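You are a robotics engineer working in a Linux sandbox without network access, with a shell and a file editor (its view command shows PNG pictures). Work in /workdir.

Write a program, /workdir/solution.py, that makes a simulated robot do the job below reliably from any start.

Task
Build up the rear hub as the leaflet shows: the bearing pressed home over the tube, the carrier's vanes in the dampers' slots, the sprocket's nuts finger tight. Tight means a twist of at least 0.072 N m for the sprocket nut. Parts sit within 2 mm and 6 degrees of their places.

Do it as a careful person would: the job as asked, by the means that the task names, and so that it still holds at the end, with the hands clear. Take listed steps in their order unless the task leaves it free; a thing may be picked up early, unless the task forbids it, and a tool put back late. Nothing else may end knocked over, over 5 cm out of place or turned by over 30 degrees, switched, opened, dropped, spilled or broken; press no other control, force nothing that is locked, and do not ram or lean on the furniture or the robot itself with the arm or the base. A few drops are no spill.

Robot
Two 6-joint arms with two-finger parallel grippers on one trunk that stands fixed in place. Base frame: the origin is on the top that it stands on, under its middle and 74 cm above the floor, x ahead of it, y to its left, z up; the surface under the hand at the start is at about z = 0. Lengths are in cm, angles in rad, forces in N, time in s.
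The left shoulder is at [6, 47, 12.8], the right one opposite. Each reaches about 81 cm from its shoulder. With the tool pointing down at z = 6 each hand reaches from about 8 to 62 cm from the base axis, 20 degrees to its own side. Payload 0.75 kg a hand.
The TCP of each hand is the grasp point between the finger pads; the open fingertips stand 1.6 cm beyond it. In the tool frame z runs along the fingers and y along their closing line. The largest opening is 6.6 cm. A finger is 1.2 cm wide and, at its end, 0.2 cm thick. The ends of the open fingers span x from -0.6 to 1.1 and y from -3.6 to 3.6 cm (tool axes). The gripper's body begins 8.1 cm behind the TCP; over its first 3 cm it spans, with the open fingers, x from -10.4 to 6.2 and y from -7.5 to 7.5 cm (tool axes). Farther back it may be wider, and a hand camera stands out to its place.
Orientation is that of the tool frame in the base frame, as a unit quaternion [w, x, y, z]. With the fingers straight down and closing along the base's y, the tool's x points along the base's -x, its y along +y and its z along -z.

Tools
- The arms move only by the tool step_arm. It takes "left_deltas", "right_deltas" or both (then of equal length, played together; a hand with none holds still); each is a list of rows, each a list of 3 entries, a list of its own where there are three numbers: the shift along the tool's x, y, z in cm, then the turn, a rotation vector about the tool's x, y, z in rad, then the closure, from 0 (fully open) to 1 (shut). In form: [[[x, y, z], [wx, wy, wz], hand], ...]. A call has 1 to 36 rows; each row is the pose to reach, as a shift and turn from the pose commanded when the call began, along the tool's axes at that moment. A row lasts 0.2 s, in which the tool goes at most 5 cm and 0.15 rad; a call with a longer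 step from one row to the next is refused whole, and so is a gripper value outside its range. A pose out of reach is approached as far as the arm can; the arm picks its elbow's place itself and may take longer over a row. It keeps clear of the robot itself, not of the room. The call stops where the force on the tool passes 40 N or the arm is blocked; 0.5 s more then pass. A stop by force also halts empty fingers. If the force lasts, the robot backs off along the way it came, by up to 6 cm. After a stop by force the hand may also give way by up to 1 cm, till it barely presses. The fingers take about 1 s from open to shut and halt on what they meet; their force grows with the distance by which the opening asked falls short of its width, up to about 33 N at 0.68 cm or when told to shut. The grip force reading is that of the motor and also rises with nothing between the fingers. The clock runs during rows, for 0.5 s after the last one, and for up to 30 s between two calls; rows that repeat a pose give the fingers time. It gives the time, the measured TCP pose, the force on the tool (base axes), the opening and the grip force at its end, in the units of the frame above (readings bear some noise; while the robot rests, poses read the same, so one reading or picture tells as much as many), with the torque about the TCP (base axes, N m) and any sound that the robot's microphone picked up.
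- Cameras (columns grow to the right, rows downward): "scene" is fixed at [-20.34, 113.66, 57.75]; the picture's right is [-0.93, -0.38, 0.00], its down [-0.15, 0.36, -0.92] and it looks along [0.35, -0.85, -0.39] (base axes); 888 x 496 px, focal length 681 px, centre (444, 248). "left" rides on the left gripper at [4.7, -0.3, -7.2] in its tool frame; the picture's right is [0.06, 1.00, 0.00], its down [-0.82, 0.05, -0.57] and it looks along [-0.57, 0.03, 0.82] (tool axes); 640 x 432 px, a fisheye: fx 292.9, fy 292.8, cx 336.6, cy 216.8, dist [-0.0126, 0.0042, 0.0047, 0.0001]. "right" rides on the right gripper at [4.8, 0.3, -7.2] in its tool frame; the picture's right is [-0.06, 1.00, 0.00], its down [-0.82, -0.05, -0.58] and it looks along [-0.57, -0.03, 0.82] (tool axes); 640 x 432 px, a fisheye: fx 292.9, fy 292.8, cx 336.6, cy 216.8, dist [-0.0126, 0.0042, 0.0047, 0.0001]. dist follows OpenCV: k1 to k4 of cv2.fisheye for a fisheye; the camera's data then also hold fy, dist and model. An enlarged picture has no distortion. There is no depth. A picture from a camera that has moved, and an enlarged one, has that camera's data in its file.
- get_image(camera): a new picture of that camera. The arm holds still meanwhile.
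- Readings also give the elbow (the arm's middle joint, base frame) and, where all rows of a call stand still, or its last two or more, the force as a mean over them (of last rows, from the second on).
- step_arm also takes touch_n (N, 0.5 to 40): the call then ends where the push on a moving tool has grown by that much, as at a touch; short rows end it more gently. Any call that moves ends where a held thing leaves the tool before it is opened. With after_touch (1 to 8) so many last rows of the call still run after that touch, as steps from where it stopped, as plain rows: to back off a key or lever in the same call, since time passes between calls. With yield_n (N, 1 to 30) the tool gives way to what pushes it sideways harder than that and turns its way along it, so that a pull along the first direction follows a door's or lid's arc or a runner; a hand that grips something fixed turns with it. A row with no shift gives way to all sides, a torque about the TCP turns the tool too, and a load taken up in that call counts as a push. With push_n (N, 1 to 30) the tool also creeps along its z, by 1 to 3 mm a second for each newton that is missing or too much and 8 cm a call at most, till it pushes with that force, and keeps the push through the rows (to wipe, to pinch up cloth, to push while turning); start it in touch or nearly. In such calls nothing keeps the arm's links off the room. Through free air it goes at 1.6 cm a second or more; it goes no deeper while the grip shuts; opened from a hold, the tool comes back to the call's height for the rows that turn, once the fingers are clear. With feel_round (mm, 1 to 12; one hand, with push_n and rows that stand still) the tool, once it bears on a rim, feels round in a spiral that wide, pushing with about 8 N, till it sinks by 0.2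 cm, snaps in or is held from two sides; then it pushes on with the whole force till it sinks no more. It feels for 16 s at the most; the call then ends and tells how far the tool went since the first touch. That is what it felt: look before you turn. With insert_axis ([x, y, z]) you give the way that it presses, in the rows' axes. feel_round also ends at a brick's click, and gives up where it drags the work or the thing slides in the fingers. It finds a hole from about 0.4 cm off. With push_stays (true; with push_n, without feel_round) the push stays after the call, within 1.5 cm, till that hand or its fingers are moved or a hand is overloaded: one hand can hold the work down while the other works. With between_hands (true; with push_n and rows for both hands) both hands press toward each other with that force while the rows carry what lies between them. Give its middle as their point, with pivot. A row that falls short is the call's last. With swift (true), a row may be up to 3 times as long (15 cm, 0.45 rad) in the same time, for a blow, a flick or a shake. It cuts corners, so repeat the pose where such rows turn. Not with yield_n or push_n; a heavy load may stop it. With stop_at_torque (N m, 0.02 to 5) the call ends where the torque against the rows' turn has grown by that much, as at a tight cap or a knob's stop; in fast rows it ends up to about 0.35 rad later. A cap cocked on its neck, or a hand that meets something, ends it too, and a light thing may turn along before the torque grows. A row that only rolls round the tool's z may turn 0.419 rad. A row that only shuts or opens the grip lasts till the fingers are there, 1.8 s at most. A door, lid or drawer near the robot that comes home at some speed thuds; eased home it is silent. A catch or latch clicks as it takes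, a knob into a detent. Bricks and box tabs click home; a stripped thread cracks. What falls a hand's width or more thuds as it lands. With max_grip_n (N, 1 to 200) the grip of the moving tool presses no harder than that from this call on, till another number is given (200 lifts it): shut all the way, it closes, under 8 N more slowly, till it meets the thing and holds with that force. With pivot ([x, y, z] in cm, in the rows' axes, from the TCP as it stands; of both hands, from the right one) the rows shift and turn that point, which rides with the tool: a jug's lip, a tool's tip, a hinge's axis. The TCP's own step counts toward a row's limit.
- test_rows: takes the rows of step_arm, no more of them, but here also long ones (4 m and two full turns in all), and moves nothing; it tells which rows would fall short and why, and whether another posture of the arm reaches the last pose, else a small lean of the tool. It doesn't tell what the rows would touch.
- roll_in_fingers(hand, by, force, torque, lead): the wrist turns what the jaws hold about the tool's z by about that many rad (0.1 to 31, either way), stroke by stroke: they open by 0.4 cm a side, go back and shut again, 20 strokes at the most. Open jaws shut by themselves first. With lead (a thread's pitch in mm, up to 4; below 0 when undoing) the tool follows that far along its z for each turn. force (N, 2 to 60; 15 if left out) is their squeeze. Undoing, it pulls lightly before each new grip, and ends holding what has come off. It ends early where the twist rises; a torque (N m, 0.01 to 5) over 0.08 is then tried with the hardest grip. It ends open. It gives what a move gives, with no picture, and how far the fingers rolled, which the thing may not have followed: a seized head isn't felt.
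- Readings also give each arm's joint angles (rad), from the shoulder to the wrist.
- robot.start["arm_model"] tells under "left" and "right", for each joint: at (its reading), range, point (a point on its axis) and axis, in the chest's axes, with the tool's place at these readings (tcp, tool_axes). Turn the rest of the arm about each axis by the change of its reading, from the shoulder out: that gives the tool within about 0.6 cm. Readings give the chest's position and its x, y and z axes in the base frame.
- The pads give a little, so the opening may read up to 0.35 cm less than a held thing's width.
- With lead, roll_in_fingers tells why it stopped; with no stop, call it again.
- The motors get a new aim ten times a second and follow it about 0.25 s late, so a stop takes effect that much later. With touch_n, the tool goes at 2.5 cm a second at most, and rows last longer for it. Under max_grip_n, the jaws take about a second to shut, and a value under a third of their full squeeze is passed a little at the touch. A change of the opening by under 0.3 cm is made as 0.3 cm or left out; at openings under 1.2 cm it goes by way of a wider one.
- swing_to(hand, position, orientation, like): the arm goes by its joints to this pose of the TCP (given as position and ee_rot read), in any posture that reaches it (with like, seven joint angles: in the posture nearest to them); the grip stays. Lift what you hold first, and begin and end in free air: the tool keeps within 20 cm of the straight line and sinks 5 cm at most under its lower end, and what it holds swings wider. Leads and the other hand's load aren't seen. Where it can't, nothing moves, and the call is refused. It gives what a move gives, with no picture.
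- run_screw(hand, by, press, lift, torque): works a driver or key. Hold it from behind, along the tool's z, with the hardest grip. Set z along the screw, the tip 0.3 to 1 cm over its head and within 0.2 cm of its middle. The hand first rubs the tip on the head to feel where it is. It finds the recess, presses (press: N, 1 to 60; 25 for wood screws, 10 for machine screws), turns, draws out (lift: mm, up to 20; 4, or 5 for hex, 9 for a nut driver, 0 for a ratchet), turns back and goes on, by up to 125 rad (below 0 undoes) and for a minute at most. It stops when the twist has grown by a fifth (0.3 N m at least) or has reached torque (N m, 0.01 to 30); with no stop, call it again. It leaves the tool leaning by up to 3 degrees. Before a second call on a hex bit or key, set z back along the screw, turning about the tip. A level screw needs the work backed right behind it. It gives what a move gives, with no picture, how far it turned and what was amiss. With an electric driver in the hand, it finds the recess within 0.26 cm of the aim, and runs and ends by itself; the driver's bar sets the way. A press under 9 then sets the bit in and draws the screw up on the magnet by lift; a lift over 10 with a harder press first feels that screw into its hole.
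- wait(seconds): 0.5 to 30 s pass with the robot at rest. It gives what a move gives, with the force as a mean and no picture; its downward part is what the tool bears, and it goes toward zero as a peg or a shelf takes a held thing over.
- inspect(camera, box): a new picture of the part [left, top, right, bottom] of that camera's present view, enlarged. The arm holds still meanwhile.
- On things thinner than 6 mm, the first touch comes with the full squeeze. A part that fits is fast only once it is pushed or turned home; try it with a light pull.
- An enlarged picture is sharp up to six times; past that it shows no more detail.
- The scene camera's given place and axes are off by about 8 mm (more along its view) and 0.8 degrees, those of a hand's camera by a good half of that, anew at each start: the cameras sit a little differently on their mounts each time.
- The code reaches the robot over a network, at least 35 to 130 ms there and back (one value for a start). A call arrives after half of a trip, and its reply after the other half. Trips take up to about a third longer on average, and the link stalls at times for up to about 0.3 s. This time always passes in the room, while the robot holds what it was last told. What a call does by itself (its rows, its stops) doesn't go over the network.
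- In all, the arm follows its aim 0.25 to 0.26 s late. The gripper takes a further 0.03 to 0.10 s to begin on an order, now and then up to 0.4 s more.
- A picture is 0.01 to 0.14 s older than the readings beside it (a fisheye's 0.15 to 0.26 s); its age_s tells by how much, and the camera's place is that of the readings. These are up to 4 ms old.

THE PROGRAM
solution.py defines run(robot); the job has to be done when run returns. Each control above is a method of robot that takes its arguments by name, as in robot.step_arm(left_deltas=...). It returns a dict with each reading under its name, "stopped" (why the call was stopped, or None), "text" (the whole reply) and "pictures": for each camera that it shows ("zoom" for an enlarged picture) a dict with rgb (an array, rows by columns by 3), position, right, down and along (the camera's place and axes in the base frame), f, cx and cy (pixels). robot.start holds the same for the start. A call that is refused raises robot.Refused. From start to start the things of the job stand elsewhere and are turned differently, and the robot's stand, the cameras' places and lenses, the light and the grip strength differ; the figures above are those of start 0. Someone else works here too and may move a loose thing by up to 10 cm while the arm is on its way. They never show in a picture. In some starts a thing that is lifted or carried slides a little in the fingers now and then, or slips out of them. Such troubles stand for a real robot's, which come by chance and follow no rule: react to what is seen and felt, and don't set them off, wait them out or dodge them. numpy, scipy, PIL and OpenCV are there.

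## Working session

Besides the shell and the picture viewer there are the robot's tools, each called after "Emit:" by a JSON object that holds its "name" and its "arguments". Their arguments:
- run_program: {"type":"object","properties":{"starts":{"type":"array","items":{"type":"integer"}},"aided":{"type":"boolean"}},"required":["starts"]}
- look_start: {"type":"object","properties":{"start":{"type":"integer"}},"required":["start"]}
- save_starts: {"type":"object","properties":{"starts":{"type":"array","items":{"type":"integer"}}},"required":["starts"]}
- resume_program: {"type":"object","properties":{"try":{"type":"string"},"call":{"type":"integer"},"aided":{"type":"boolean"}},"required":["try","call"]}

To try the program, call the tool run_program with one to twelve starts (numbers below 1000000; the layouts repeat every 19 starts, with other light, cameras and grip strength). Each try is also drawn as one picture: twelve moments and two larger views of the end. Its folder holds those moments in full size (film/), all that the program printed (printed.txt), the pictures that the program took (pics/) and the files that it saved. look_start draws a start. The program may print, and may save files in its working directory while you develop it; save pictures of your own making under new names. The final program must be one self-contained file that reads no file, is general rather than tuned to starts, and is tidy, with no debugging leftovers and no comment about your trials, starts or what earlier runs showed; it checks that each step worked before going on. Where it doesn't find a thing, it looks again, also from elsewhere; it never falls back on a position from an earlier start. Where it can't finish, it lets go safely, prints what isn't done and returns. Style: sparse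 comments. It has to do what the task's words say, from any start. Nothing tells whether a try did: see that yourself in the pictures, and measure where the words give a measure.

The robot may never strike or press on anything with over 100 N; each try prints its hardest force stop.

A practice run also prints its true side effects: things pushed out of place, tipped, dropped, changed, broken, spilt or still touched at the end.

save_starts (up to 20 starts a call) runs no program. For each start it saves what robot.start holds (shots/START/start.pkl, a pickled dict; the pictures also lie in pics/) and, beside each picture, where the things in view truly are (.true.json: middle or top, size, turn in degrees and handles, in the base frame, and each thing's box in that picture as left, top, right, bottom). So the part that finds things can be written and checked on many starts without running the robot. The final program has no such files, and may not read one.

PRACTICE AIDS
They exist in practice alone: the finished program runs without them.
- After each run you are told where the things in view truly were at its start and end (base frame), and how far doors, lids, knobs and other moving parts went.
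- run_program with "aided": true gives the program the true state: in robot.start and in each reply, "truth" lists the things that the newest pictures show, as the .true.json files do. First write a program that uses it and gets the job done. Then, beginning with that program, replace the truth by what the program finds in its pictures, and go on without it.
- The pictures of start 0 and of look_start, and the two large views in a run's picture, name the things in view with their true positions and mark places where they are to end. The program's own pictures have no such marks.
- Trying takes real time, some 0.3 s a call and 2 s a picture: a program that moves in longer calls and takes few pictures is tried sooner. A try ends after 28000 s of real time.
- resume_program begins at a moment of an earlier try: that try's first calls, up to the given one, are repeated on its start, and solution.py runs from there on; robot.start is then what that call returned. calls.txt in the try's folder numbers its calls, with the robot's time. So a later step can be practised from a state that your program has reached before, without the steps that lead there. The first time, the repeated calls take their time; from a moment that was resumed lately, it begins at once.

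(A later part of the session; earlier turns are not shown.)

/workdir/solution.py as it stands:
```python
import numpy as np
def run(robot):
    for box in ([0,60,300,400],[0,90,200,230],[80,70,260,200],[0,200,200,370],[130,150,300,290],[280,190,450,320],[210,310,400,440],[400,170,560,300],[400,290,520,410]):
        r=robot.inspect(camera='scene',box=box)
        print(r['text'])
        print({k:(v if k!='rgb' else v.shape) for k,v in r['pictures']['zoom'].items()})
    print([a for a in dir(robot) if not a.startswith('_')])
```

View /workdir/runs/002_start4/film.png

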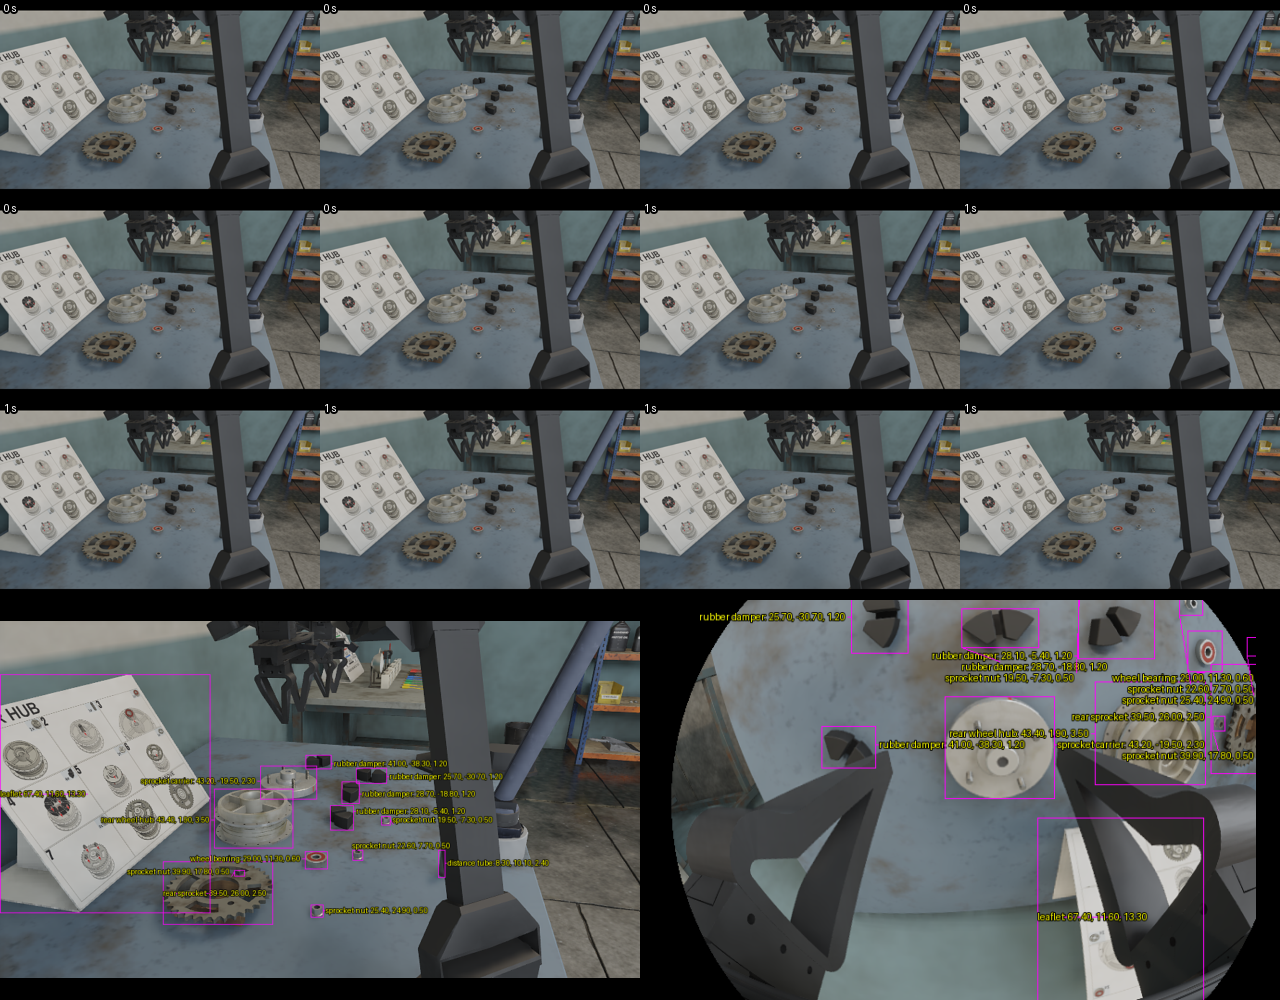

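```bash
cd /workdir; cat > mont.py <<'EOF'
import sys,cv2,numpy as np
def mont(files,out,cols=2,w=None,label=True):
    ims=[]
    for f in files:
        im=cv2.imread(f) if isinstance(f,str) else f
        if w: im=cv2.resize(im,(w,int(im.shape[0]*w/im.shape[1])),interpolation=cv2.INTER_AREA if w<im.shape[1] else cv2.INTER_CUBIC)
        im=im.copy()
        if label and isinstance(f,str): cv2.putText(im,f.split('/')[-1],(4,14),0,0.5,(0,255,255),1)
        ims.append(im)
    H=max(i.shape[0] for i in ims);W=max(i.shape[1] for i in ims)
    rows=(len(ims)+cols-1)//cols
    o=np.zeros((rows*H,cols*W,3),np.uint8)
    for k,i in enumerate(ims): o[k//cols*H:k//cols*H+i.shape[0],k%cols*W:k%cols*W+i.shape[1]]=i
    cv2.imwrite(out,o)
if __name__=='__main__':
    mont(sys.argv[4:],sys.argv[1],int(sys.argv[2]),int(sys.argv[3]) or None)
EOF
python3 mont.py tmp/a.png 2 0 runs/002_start4/pics/00[2-9]_zoom.png
```

```text
(no output)
```

View /workdir/tmp/a.png

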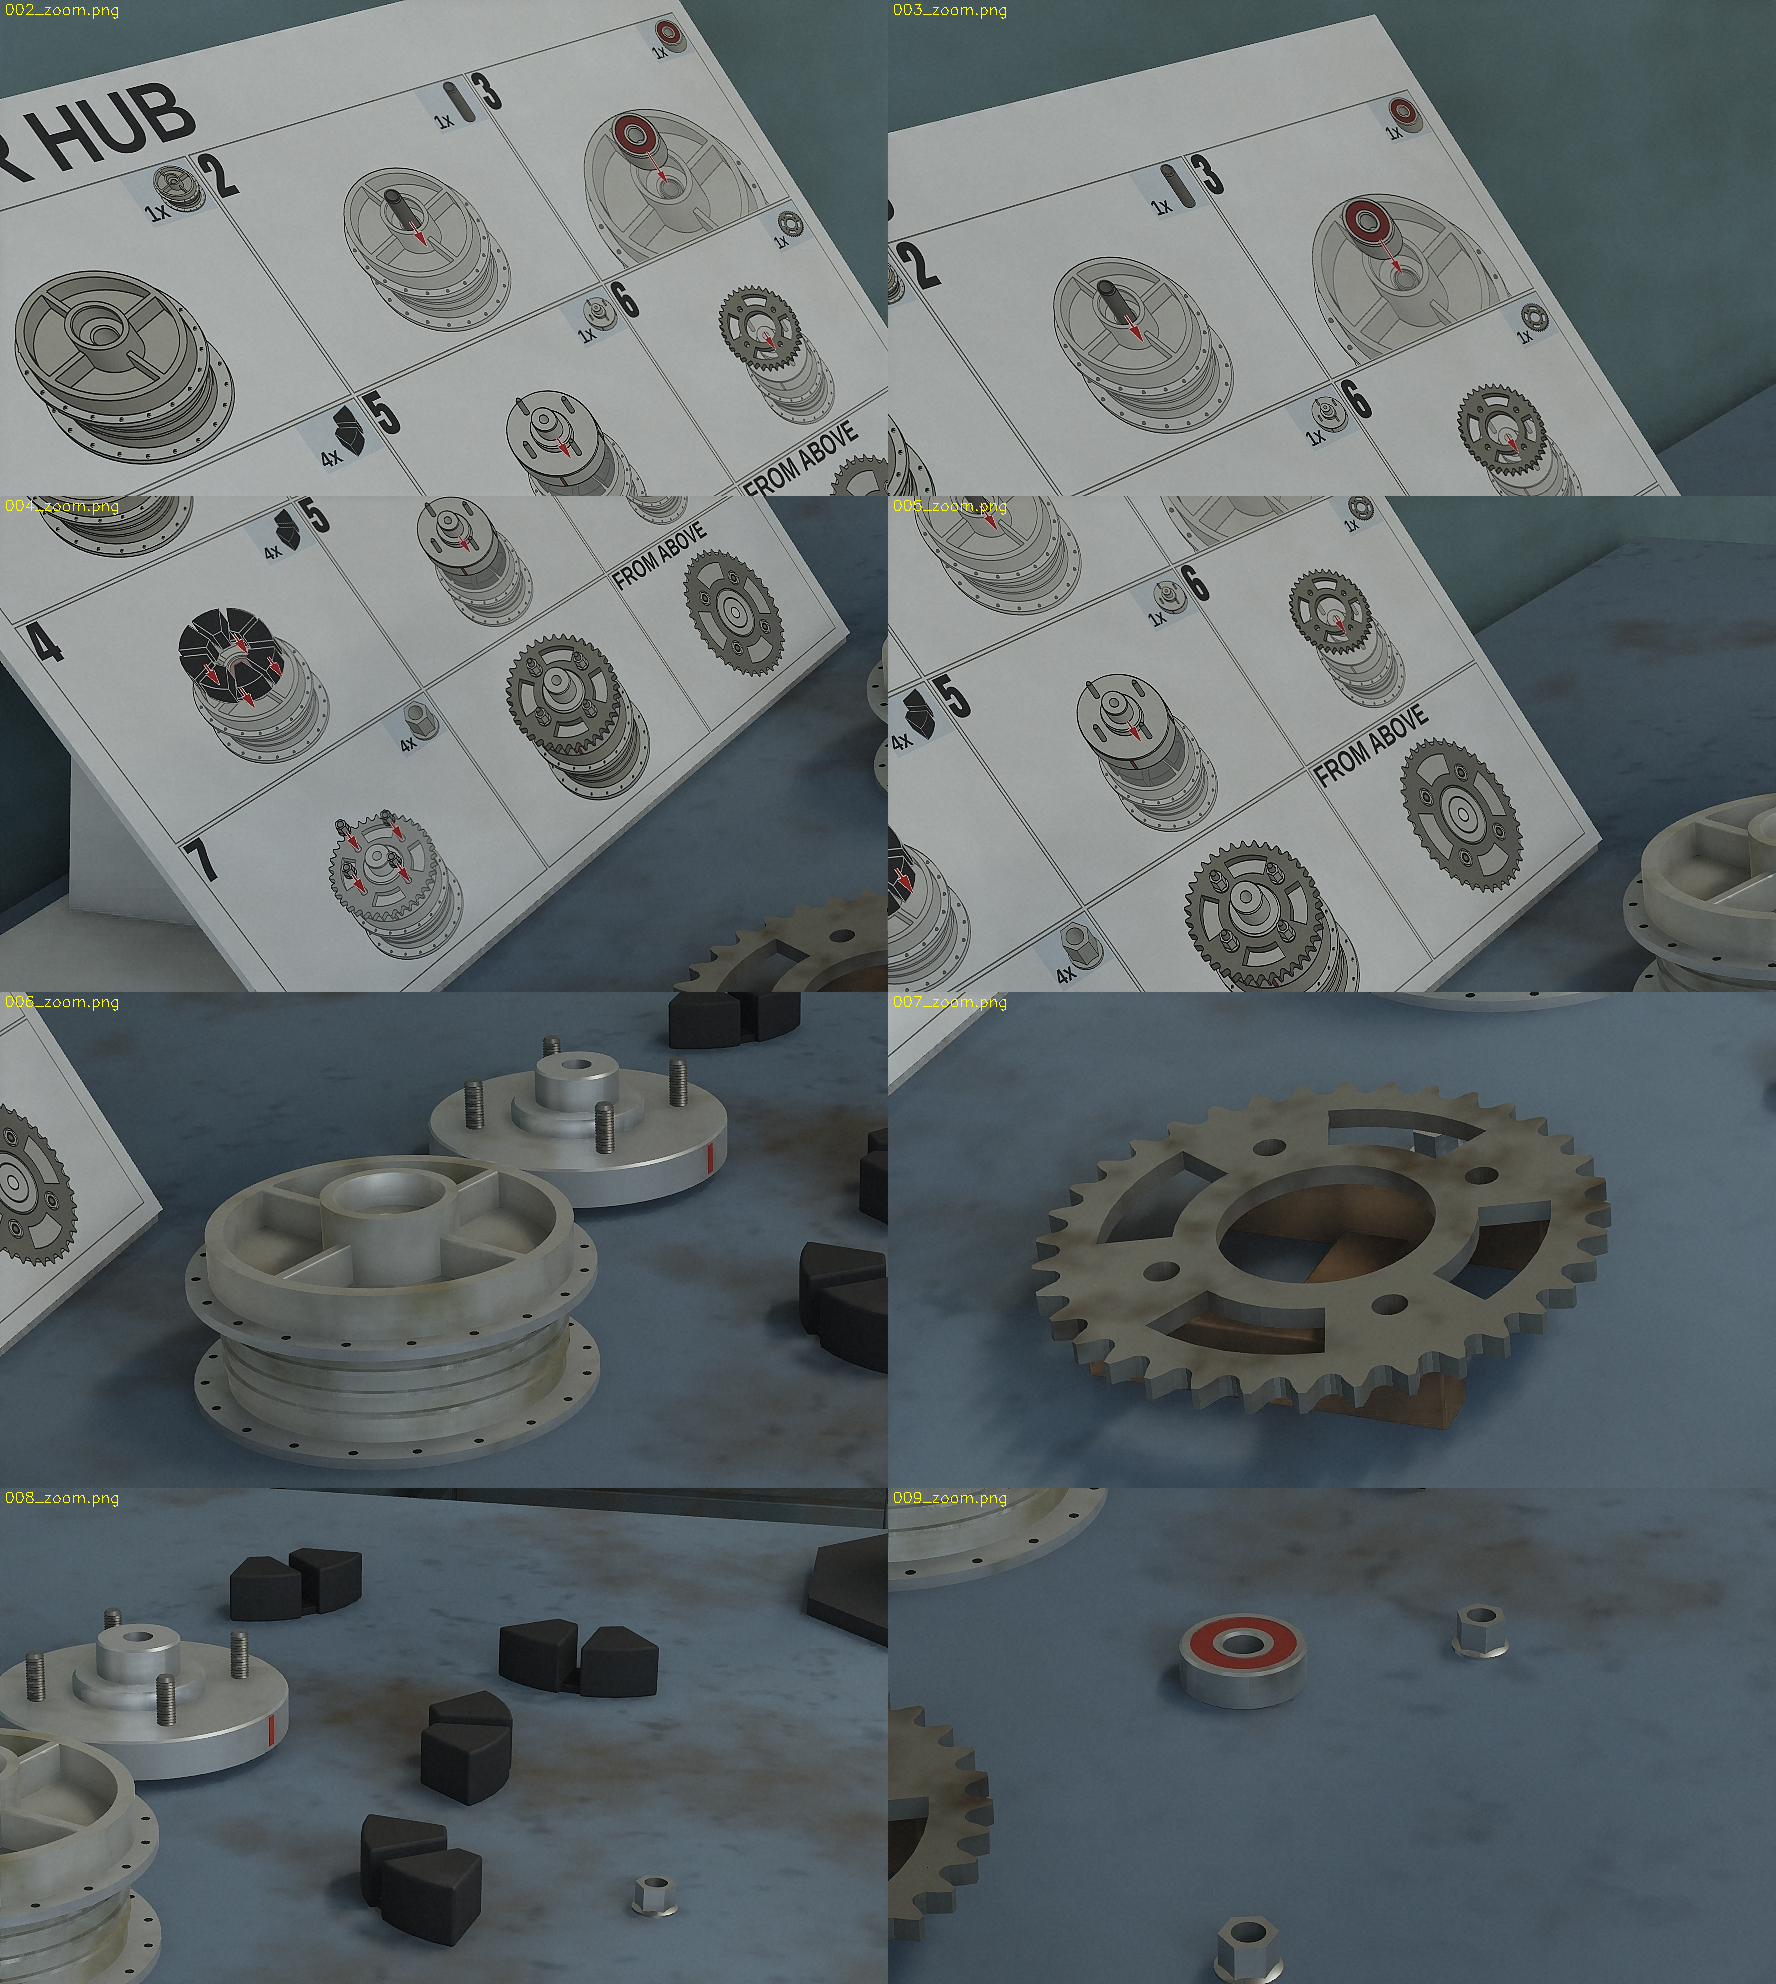

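```bash
cd /workdir
cat > xlib.py <<'EOF'
import numpy as np, pickle, time
from scipy.spatial.transform import Rotation as Rot
DOWN=np.diag([-1.,1,-1])
def rv(v): return Rot.from_rotvec(v).as_matrix()
def vr(R): return Rot.from_matrix(R).as_rotvec()
def Rz(a): return rv([0,0,a])
def down(yaw,lean=0): return Rz(yaw)@rv([0,-lean,0])@DOWN
class X:
    def __init__(s,robot):
        s.r=robot; s.last=robot.start; s.log=[('start',{},s.strip(robot.start))]; s.grip={'left':0.,'right':0.}
        s.truth=robot.start.get('truth'); s.npic=0
    def strip(s,r):
        o={k:v for k,v in r.items() if k!='pictures'}
        o['pictures']={c:{k:v for k,v in p.items() if k!='rgb'} for c,p in r.get('pictures',{}).items()}
        return o
    def call(s,name,**kw):
        t=time.time()
        r=getattr(s.r,name)(**kw)
        if 'left_position' in r or 'right_position' in r: s.last={**s.last,**r}
        if r.get('truth'): s.truth=r['truth']
        o=s.strip(r); o['real']=time.time()-t
        s.log.append((name,kw,o))
        return r
    def save(s): pickle.dump(s.log,open('log.pkl','wb'))
    def pose(s,h):
        q=s.last[h+'_ee_rot']
        return np.array(s.last[h+'_position'],float),Rot.from_quat([q[1],q[2],q[3],q[0]]).as_matrix()
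    def move(s,h,p,R=None,step=3.,grip=None,hold=0,**kw):
        p0,R0=s.pose(h)
        if R is None: R=R0
        if grip is not None: s.grip[h]=grip
        d=R0.T@(np.array(p)-p0); w=vr(R0.T@R)
        n=int(max(1,np.ceil(np.linalg.norm(d)/step),np.ceil(np.linalg.norm(w)/0.14)))
        rows=[[list(d*k/n),list(w*k/n),s.grip[h]] for k in range(1,n+1)]
        rows+=[rows[-1]]*hold
        return s.call('step_arm',**{h+'_deltas':rows},**kw)
    def rel(s,h,rows,**kw):
        rows=[[list(map(float,r[0])),list(map(float,r[1])),s.grip[h] if len(r)<3 else r[2]] for r in rows]
        s.grip[h]=rows[-1][2]
        return s.call('step_arm',**{h+'_deltas':rows},**kw)
    def things(s,name):
        t=s.truth['things'] if isinstance(s.truth,dict) else s.truth
        return [x for x in t if name in x['name']]
EOF
cat > x1.py <<'EOF'
def run(robot):
    x=X(robot)
    print(robot.start['truth'])
    hub=np.array([29.2,9.0,7.0])
    h='left'
    az=np.arctan2(hub[1]-47,hub[0]-6)
    def look(h,target,yaw,lean,dist,off=0):
        R=down(yaw,lean)
        along=R@np.array([-0.57,0,0.82]); dn=R@np.array([-0.82,0,-0.57])
        ray=along*np.cos(off)-dn*np.sin(off)
        cam=np.array(target)-ray*dist
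        p=cam-R@np.array([4.7,0,-7.2])
        r=x.move(h,p,R); print(np.round(p,2),r['text'][:600])
        r=x.move(h,p,R); print(r[h+'_position'])
        x.call('get_image',camera=h)
        x.call('inspect',camera=h,box=[186,20,486,222])
    look(h,hub,az,0,22,0.3)
    look(h,hub,az,-0.3,22,0.3)
    look(h,hub,az+1.2,0,20,0.3)
    look(h,hub,az-1.2,0,20,0.3)
    look(h,hub,az,0.4,20,0.3)
    look(h,[29.5,26,2.8],az,-0.3,22,0.3)
    look(h,[19.9,36.7,0.5],0,0,14,0.3)
    h='right'
    look(h,[27.7,-12.7,2],1.0,-0.3,22,0.3)
    look(h,[27.7,-12.7,2],1.0,0.5,22,0.3)
    look(h,[35.6,-28.7,2],0.5,-0.3,17,0.3)
    look(h,[19.6,-34.3,1.2],0.5,0,14,0.3)
    x.save()
EOF
cat xlib.py x1.py > solution.py
```

```text
(no output)
```

Emit:
{"name": "run_program", "arguments": {"starts": [1], "aided": true}}

```text
start 1: the program ran to its end; ended at 38 s after 44 calls; force stops 0; side effects: none; picture: runs/004_start1/film.png
truly, at the start (base frame, cm): rear wheel hub middle [29.2, 9.0, 3.5], turned -88.0 degrees; distance tube middle [15.8, 1.5, 2.4], turned -160.0 degrees; rubber damper middle [10.2, -20.0, 1.2], turned -155.0 degrees; rubber damper middle [7.1, -9.9, 1.2], turned 23.0 degrees; rubber damper middle [42.2, -19.3, 1.2], turned -36.0 degrees; rubber damper middle [35.6, -28.7, 1.2], turned -87.0 degrees; sprocket carrier middle [27.7, -12.7, 2.3], turned -77.0 degrees; rear sprocket middle [29.5, 26.0, 2.5], turned -90.0 degrees; wheel bearing middle [19.6, -34.3, 0.6], turned -117.0 degrees; sprocket nut middle [8.4, 32.2, 0.5], turned -35.0 degrees; sprocket nut middle [10.9, 8.5, 0.5], turned 78.0 degrees; sprocket nut middle [19.9, 36.7, 0.5], turned -11.0 degrees; leaflet middle [52.5, 7.6, 13.3], turned -89.0 degrees
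truly, at the end (base frame, cm): rear wheel hub middle [29.2, 9.0, 3.5], turned -88.0 degrees; distance tube middle [15.8, 1.5, 2.4], turned -160.0 degrees; rubber damper middle [10.2, -20.0, 1.2], turned -155.0 degrees; rubber damper middle [7.1, -9.9, 1.2], turned 23.0 degrees; rubber damper middle [42.2, -19.3, 1.2], turned -36.0 degrees; rubber damper middle [35.6, -28.7, 1.2], turned -87.0 degrees; sprocket carrier middle [27.7, -12.7, 2.3], turned -77.0 degrees; rear sprocket middle [29.5, 26.0, 2.5], turned -90.0 degrees; wheel bearing middle [19.6, -34.3, 0.6], turned -117.0 degrees; sprocket nut middle [8.4, 32.2, 0.5], turned -35.0 degrees; sprocket nut middle [10.9, 8.5, 0.5], turned 78.0 degrees; sprocket nut middle [19.9, 36.7, 0.5], turned -11.0 degrees; leaflet middle [52.5, 7.6, 13.3], turned -89.0 degrees
001, -0.001, 1.0, 0.0]
left_contact_force: [0.4, -0.6, -0.1]
left_moment: [0.03, 0.06, 0.01]
left_width: 6.6
left_grasp_force: 0.2
left_joint angles: [0.621, -0.461, 0.0, 2.585, -0.002, 1.016, 0.623]
left_elbow: [-0.51, 51.6, 42.31]
right_position: [28.85, -11.09, 15.58]
right_ee_rot: [-0.13, -0.472, 0.868, -0.082]
right_contact_force: [-1.8, -2.6, -1.5]
right_moment: [0.02, -0.05, 0.0]
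right_width: 6.6
right_grasp_force: 0.0
right_joint angles: [1.012, 0.463, 0.0, 1.189, -0.016, 1.799, 0.014]
right_elbow: [15.91, -31.11, 36.99]
ri
[28.92, -10.76, 15.71]
[ 23.22 -19.68  13.12] clock: 30.5
left_position: [20.27, 36.84, 6.54]
left_ee_rot: [0.001, -0.001, 1.0, 0.001]
left_contact_force: [0.5, -1.2, -0.1]
left_moment: [0.04, 0.05, -0.02]
left_width: 6.6
left_grasp_force: 0.0
left_joint angles: [0.621, -0.461, 0.0, 2.587, -0.002, 1.016, 0.623]
left_elbow: [-0.49, 51.7, 42.29]
right_position: [23.34, -19.59, 12.92]
right_ee_rot: [0.216, -0.463, 0.851, 0.118]
right_contact_force: [-0.1, 1.8, 1.0]
right_moment: [-0.02, -0.01, 0.04]
right_width: 6.6
right_grasp_force: 0.0
right_joint angles: [1.011, -0.337, 0.0, 2.342, -0.01, 0.641, 0.019]
right_elbow: [3.71, -50.6, 43.11]
r
[23.27, -19.7, 13.05]
[ 37.56 -27.63  10.71] clock: 33.6
left_position: [20.25, 36.85, 6.52]
left_ee_rot: [0.001, -0.002, 1.0, 0.001]
left_contact_force: [0.6, -0.2, -0.1]
left_moment: [-0.01, 0.07, -0.03]
left_width: 6.6
left_grasp_force: 0.1
left_joint angles: [0.62, -0.461, 0.0, 2.587, -0.002, 1.016, 0.623]
left_elbow: [-0.49, 51.7, 42.29]
right_position: [37.48, -27.49, 10.82]
right_ee_rot: [-0.142, -0.249, 0.957, -0.032]
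right_contact_force: [-2.5, -1.8, -0.3]
right_moment: [0.03, -0.02, -0.03]
right_width: 6.6
right_grasp_force: 0.1
right_joint angles: [0.545, 0.295, 0.0, 1.609, 0.019, 1.529, 0.03]
right_elbow: [18.31, -39.5, 39.81
[37.57, -27.55, 10.77]
[ 20.01 -34.08   7.33] clock: 36.7
left_position: [20.25, 36.87, 6.51]
left_ee_rot: [0.001, -0.002, 1.0, 0.001]
left_contact_force: [0.1, -0.9, -0.5]
left_moment: [0.01, 0.05, 0.04]
left_width: 6.6
left_grasp_force: 0.0
left_joint angles: [0.62, -0.463, 0.0, 2.588, -0.002, 1.014, 0.623]
left_elbow: [-0.49, 51.7, 42.29]
right_position: [20.31, -34.05, 7.18]
right_ee_rot: [0.002, -0.245, 0.969, -0.003]
right_contact_force: [1.4, 1.4, 0.1]
right_moment: [-0.04, 0.06, -0.01]
right_width: 6.6
right_grasp_force: 0.0
right_joint angles: [0.744, -0.405, 0.0, 2.52, -0.009, 1.026, 0.251]
right_elbow: [1.29, -51.3, 42.69]
righ
[20.03, -34.07, 7.32]
```

```bash
cd /workdir; ls runs/*/ | tail -12; d=$(ls -d runs/* | tail -1); ls $d/pics; python3 -c "
import pickle
L=pickle.load(open('$d/log.pkl','rb'))
for n,k,r in L[:9]: print(n,r.get('real'),r.get('clock'),list(r['pictures']))
print(L[1][2].keys()); print(L[3][2].keys(),L[3][2]['text']);print(L[4][2]['pictures'])
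"
```

```text
runs/003_start4/:
pics

runs/004_start1/:
calls.txt
film
film.png
log.pkl
pics
printed.txt
solution.py
000_left.json
000_left.png
000_right.json
000_right.png
000_scene.json
000_scene.png
003_left.json
003_left.png
004_zoom.json
004_zoom.png
008_left.json
008_left.png
009_zoom.json
009_zoom.png
012_left.json
012_left.png
013_zoom.json
013_zoom.png
017_left.json
017_left.png
018_zoom.json
018_zoom.png
021_left.json
021_left.png
022_zoom.json
022_zoom.png
026_left.json
026_left.png
027_zoom.json
027_zoom.png
030_left.json
030_left.png
031_zoom.json
031_zoom.png
035_right.json
035_right.png
036_zoom.json
036_zoom.png
039_right.json
039_right.png
040_zoom.json
040_zoom.png
044_right.json
044_right.png
045_zoom.json
045_zoom.png
048_right.json
048_right.png
049_zoom.json
049_zoom.png
start None 0.0 ['scene', 'right', 'left']
step_arm 1.3200550079345703 3.0 []
step_arm 0.3729557991027832 3.8 []
get_image 0.7596340179443359 None ['left']
inspect 0.7848987579345703 None ['zoom']
step_arm 0.5888886451721191 5.2 []
step_arm 0.515510082244873 6.1 []
get_image 0.6539826393127441 None ['left']
inspect 0.6213712692260742 None ['zoom']
dict_keys(['stopped', 'text', 'clock', 'left_position', 'left_ee_rot', 'left_contact_force', 'left_moment', 'left_width', 'left_grasp_force', 'left_joint angles', 'left_elbow', 'right_position', 'right_ee_rot', 'right_contact_force', 'right_moment', 'right_width', 'right_grasp_force', 'right_joint angles', 'right_elbow', "left joints allow a turn about the tool's z of", 'chest position', 'chest axes', 'truth', 'pictures', 'real'])
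dict_keys(['stopped', 'text', 'taken', 'truth', 'pictures', 'real']) taken
{'zoom': {'position': array([25.44, 14.49, 27.9 ]), 'right': array([0.8199, 0.5725, 0.008 ]), 'down': array([ 0.4652, -0.6744,  0.5734]), 'along': array([ 0.3337, -0.4664, -0.8192]), 'f': 464.5, 'cx': 321.5, 'cy': 525.5, 'age_s': 0.183}}
```

```bash
cd /workdir; python3 mont.py tmp/a.png 3 0 runs/004_start1/pics/0{03_left,04_zoom,08_left,09_zoom,13_zoom,18_zoom,21_left,22_zoom,27_zoom,31_zoom,36_zoom,40_zoom,45_zoom,48_right,49_zoom}.png; cat runs/004_start1/pics/003_left.json runs/004_start1/pics/004_zoom.json; python3 -c "
import pickle
L=pickle.load(open('runs/004_start1/log.pkl','rb'))
print(L[1][2]['text']); print(L[4][2]['text'])"
```

```text
{"position": [25.44, 14.49, 27.89], "right": [0.8199, 0.5724, 0.008], "down": [0.4652, -0.6744, 0.5734], "along": [0.3336, -0.4663, -0.8192], "f": 292.9, "cx": 336.6, "cy": 216.8, "fy": 292.8, "dist": [-0.0126, 0.0042, 0.0047, 0.0001], "model": "fisheye", "age_s": 0.183}{"position": [25.44, 14.49, 27.9], "right": [0.8199, 0.5725, 0.008], "down": [0.4652, -0.6744, 0.5734], "along": [0.3337, -0.4664, -0.8192], "f": 464.5, "cx": 321.5, "cy": 525.5, "age_s": 0.183}clock: 3.0
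left_position: [28.26, 10.86, 20.39]
left_ee_rot: [-0.004, 0.489, 0.872, 0.006]
left_contact_force: [-1.0, 3.4, -1.8]
left_moment: [-0.05, -0.05, 0.05]
left_width: 6.6
left_grasp_force: 0.0
left_joint angles: [1.023, 0.232, 0.0, 1.347, -0.007, 1.576, 0.0]
left_elbow: [12.61, 36.2, 40.6]
right_position: [39.55, -47.06, 20.35]
right_ee_rot: [-0.007, -0.001, 1.0, -0.001]
right_contact_force: [-1.3, 0.0, -0.3]
right_moment: [-0.03, -0.03, -0.01]
right_width: 6.6
right_grasp_force: 0.0
right_joint angles: [0.0, -0.066, 0.0, 1.73, -0.002, 1.492, -0.003]
right_elbow: [10.02, -47.02, 43.1]
left joints allow a turn about the tool's z of: [2.967, -2.967]
chest position: [0.0, 0.0, 12.79]
chest axes: [[1.0, 0.0, 0.0], [0.0, 1.0, 0.0], [0.0, 0.0, 1.0]]
1.59 times; it has an f, cx and cy of its own
```

View /workdir/tmp/a.png

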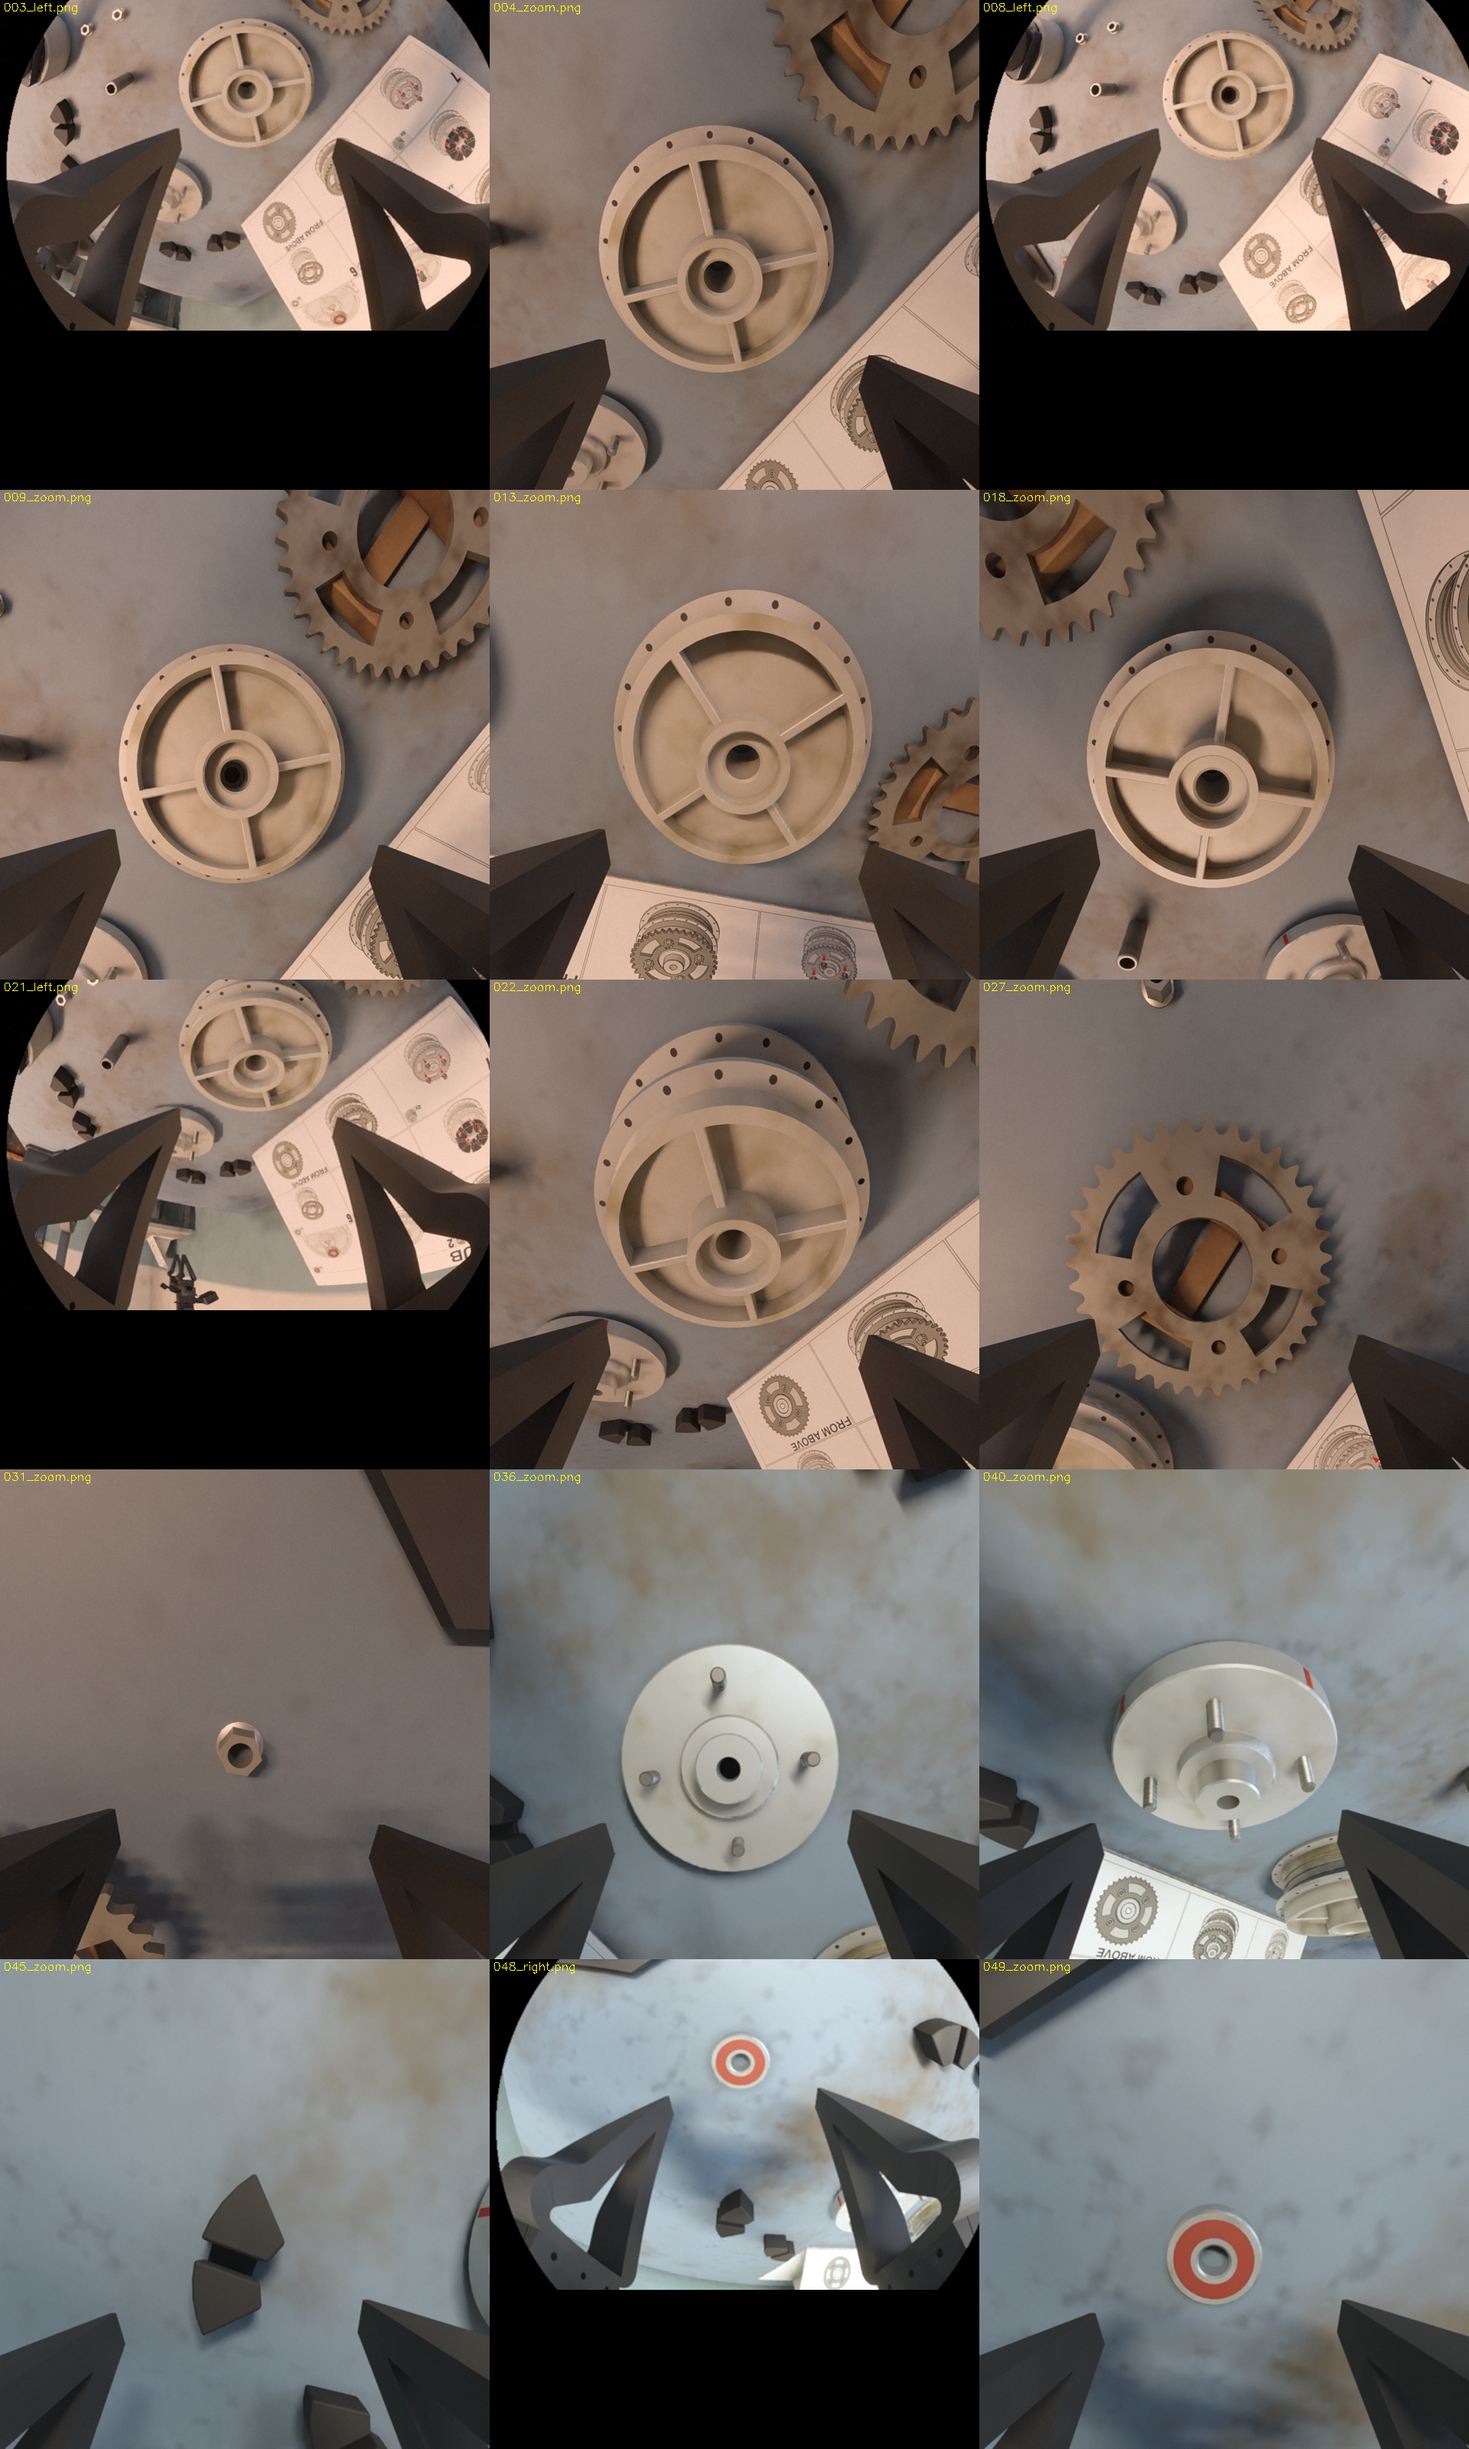

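```bash
cd /workdir; cat >> xlib.py <<'EOF'
    def look(s,h,target,yaw,lean,dist,off=0.3,half=(100,)):
        R=down(yaw,lean)
        along=R@np.array([-0.57,0,0.82]); dn=R@np.array([-0.82,0,-0.57])
        ray=along*np.cos(off)-dn*np.sin(off)
        p=np.array(target)-ray*dist-R@np.array([4.7,0,-7.2])
        p0,R0=s.pose(h)
        if np.linalg.norm((p-p0)[:2])>6 and min(p[2],p0[2])<14:
            s.move(h,[p0[0],p0[1],max(p0[2],14)]); s.move(h,[p[0],p[1],max(p[2],14)],R)
        s.move(h,p,R); s.move(h,p,R)
        v=217-293*off
        for k in half: s.call('inspect',camera=h,box=[336-k,max(0,int(v-k)),336+k,int(v+k)])
EOF
cat > x1.py <<'EOF'
def run(robot):
    x=X(robot)
    T=lambda n,k=0:np.array([t for t in robot.start['truth'] if n in t['name']][k]['centre'])
    hub=T('hub')+[0,0,3.5]; spr=T('rear sprocket'); car=T('carrier'); bea=T('bearing'); tube=T('tube')
    h='left'
    az=np.arctan2(hub[1]-47,hub[0]-6)
    x.look(h,hub,az,-0.35,16,0.25,(135,55))
    x.look(h,hub,az,0.1,16,0.25,(135,55))
    x.look(h,hub,az+0.4,0.6,16,0.25,(135,55))
    x.look(h,spr,-0.6,-0.3,17,0.25,(135,))
    x.look(h,spr,-0.6,0.4,17,0.25,(135,))
    nut=np.array([19.9,36.7,0.5])
    x.look(h,nut,-0.6,-0.3,12,0.25,(45,))
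    x.look(h,nut,-0.6,0.3,12,0.25,(45,))
    x.look(h,nut,0.5,0.6,12,0.25,(45,))
    x.look(h,tube+[0,0,2.4],-1.2,-0.2,13,0.25,(55,))
    x.look(h,tube,-1.2,0.5,14,0.25,(75,))
    x.move(h,[25,35,25],down(0))
    h='right'
    x.look(h,car+[0,0,1],1.0,-0.3,16,0.25,(135,))
    x.look(h,car+[0,0,1],1.0,0.2,16,0.25,(135,))
    x.look(h,car+[0,0,1],0.6,0.7,16,0.25,(135,))
    d=np.array([35.6,-28.7,1.5])
    x.look(h,d,0.5,-0.3,14,0.25,(95,))
    x.look(h,d,0.5,0.4,14,0.25,(95,))
    x.look(h,d,1.6,0.4,14,0.25,(95,))
    x.look(h,d,-1.6,0.1,14,0.25,(95,))
    x.look(h,bea,0.5,-0.3,13,0.25,(65,))
    x.look(h,bea,0.5,0.4,13,0.25,(65,))
    x.save()
EOF
cat xlib.py x1.py > solution.py
```

```text
(no output)
```

Emit:
{"name": "run_program", "arguments": {"starts": [1], "aided": true}}

```text
start 1: the program ran to its end; ended at 77 s after 73 calls; force stops 0; side effects: none; picture: runs/005_start1/film.png
truly, at the start (base frame, cm): rear wheel hub middle [29.2, 9.0, 3.5], turned -88.0 degrees; distance tube middle [15.8, 1.5, 2.4], turned -160.0 degrees; rubber damper middle [10.2, -20.0, 1.2], turned -155.0 degrees; rubber damper middle [7.1, -9.9, 1.2], turned 23.0 degrees; rubber damper middle [42.2, -19.3, 1.2], turned -36.0 degrees; rubber damper middle [35.6, -28.7, 1.2], turned -87.0 degrees; sprocket carrier middle [27.7, -12.7, 2.3], turned -77.0 degrees; rear sprocket middle [29.5, 26.0, 2.5], turned -90.0 degrees; wheel bearing middle [19.6, -34.3, 0.6], turned -117.0 degrees; sprocket nut middle [8.4, 32.2, 0.5], turned -35.0 degrees; sprocket nut middle [10.9, 8.5, 0.5], turned 78.0 degrees; sprocket nut middle [19.9, 36.7, 0.5], turned -11.0 degrees; leaflet middle [52.5, 7.6, 13.3], turned -89.0 degrees
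truly, at the end (base frame, cm): rear wheel hub middle [29.2, 9.0, 3.5], turned -88.0 degrees; distance tube middle [15.8, 1.5, 2.4], turned -160.0 degrees; rubber damper middle [10.2, -20.0, 1.2], turned -155.0 degrees; rubber damper middle [7.1, -9.9, 1.2], turned 23.0 degrees; rubber damper middle [42.2, -19.3, 1.2], turned -36.0 degrees; rubber damper middle [35.6, -28.7, 1.2], turned -87.0 degrees; sprocket carrier middle [27.7, -12.7, 2.3], turned -77.0 degrees; rear sprocket middle [29.5, 26.0, 2.5], turned -90.0 degrees; wheel bearing middle [19.6, -34.3, 0.6], turned -117.0 degrees; sprocket nut middle [8.4, 32.2, 0.5], turned -35.0 degrees; sprocket nut middle [10.9, 8.5, 0.5], turned 78.0 degrees; sprocket nut middle [19.9, 36.7, 0.5], turned -11.0 degrees; leaflet middle [52.5, 7.6, 13.3], turned -89.0 degrees
```

```bash
cd /workdir; d=$(ls -d runs/* | tail -1); ls $d/pics/*zoom.png | xargs -n1 basename | tr '\n' ' '; python3 mont.py tmp/a.png 4 480 $d/pics/*zoom.png
```

```text
003_zoom.png 004_zoom.png 008_zoom.png 009_zoom.png 012_zoom.png 013_zoom.png 019_zoom.png 022_zoom.png 028_zoom.png 032_zoom.png 035_zoom.png 041_zoom.png 044_zoom.png 052_zoom.png 055_zoom.png 058_zoom.png 065_zoom.png 068_zoom.png 072_zoom.png 076_zoom.png 082_zoom.png 086_zoom.png 
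```

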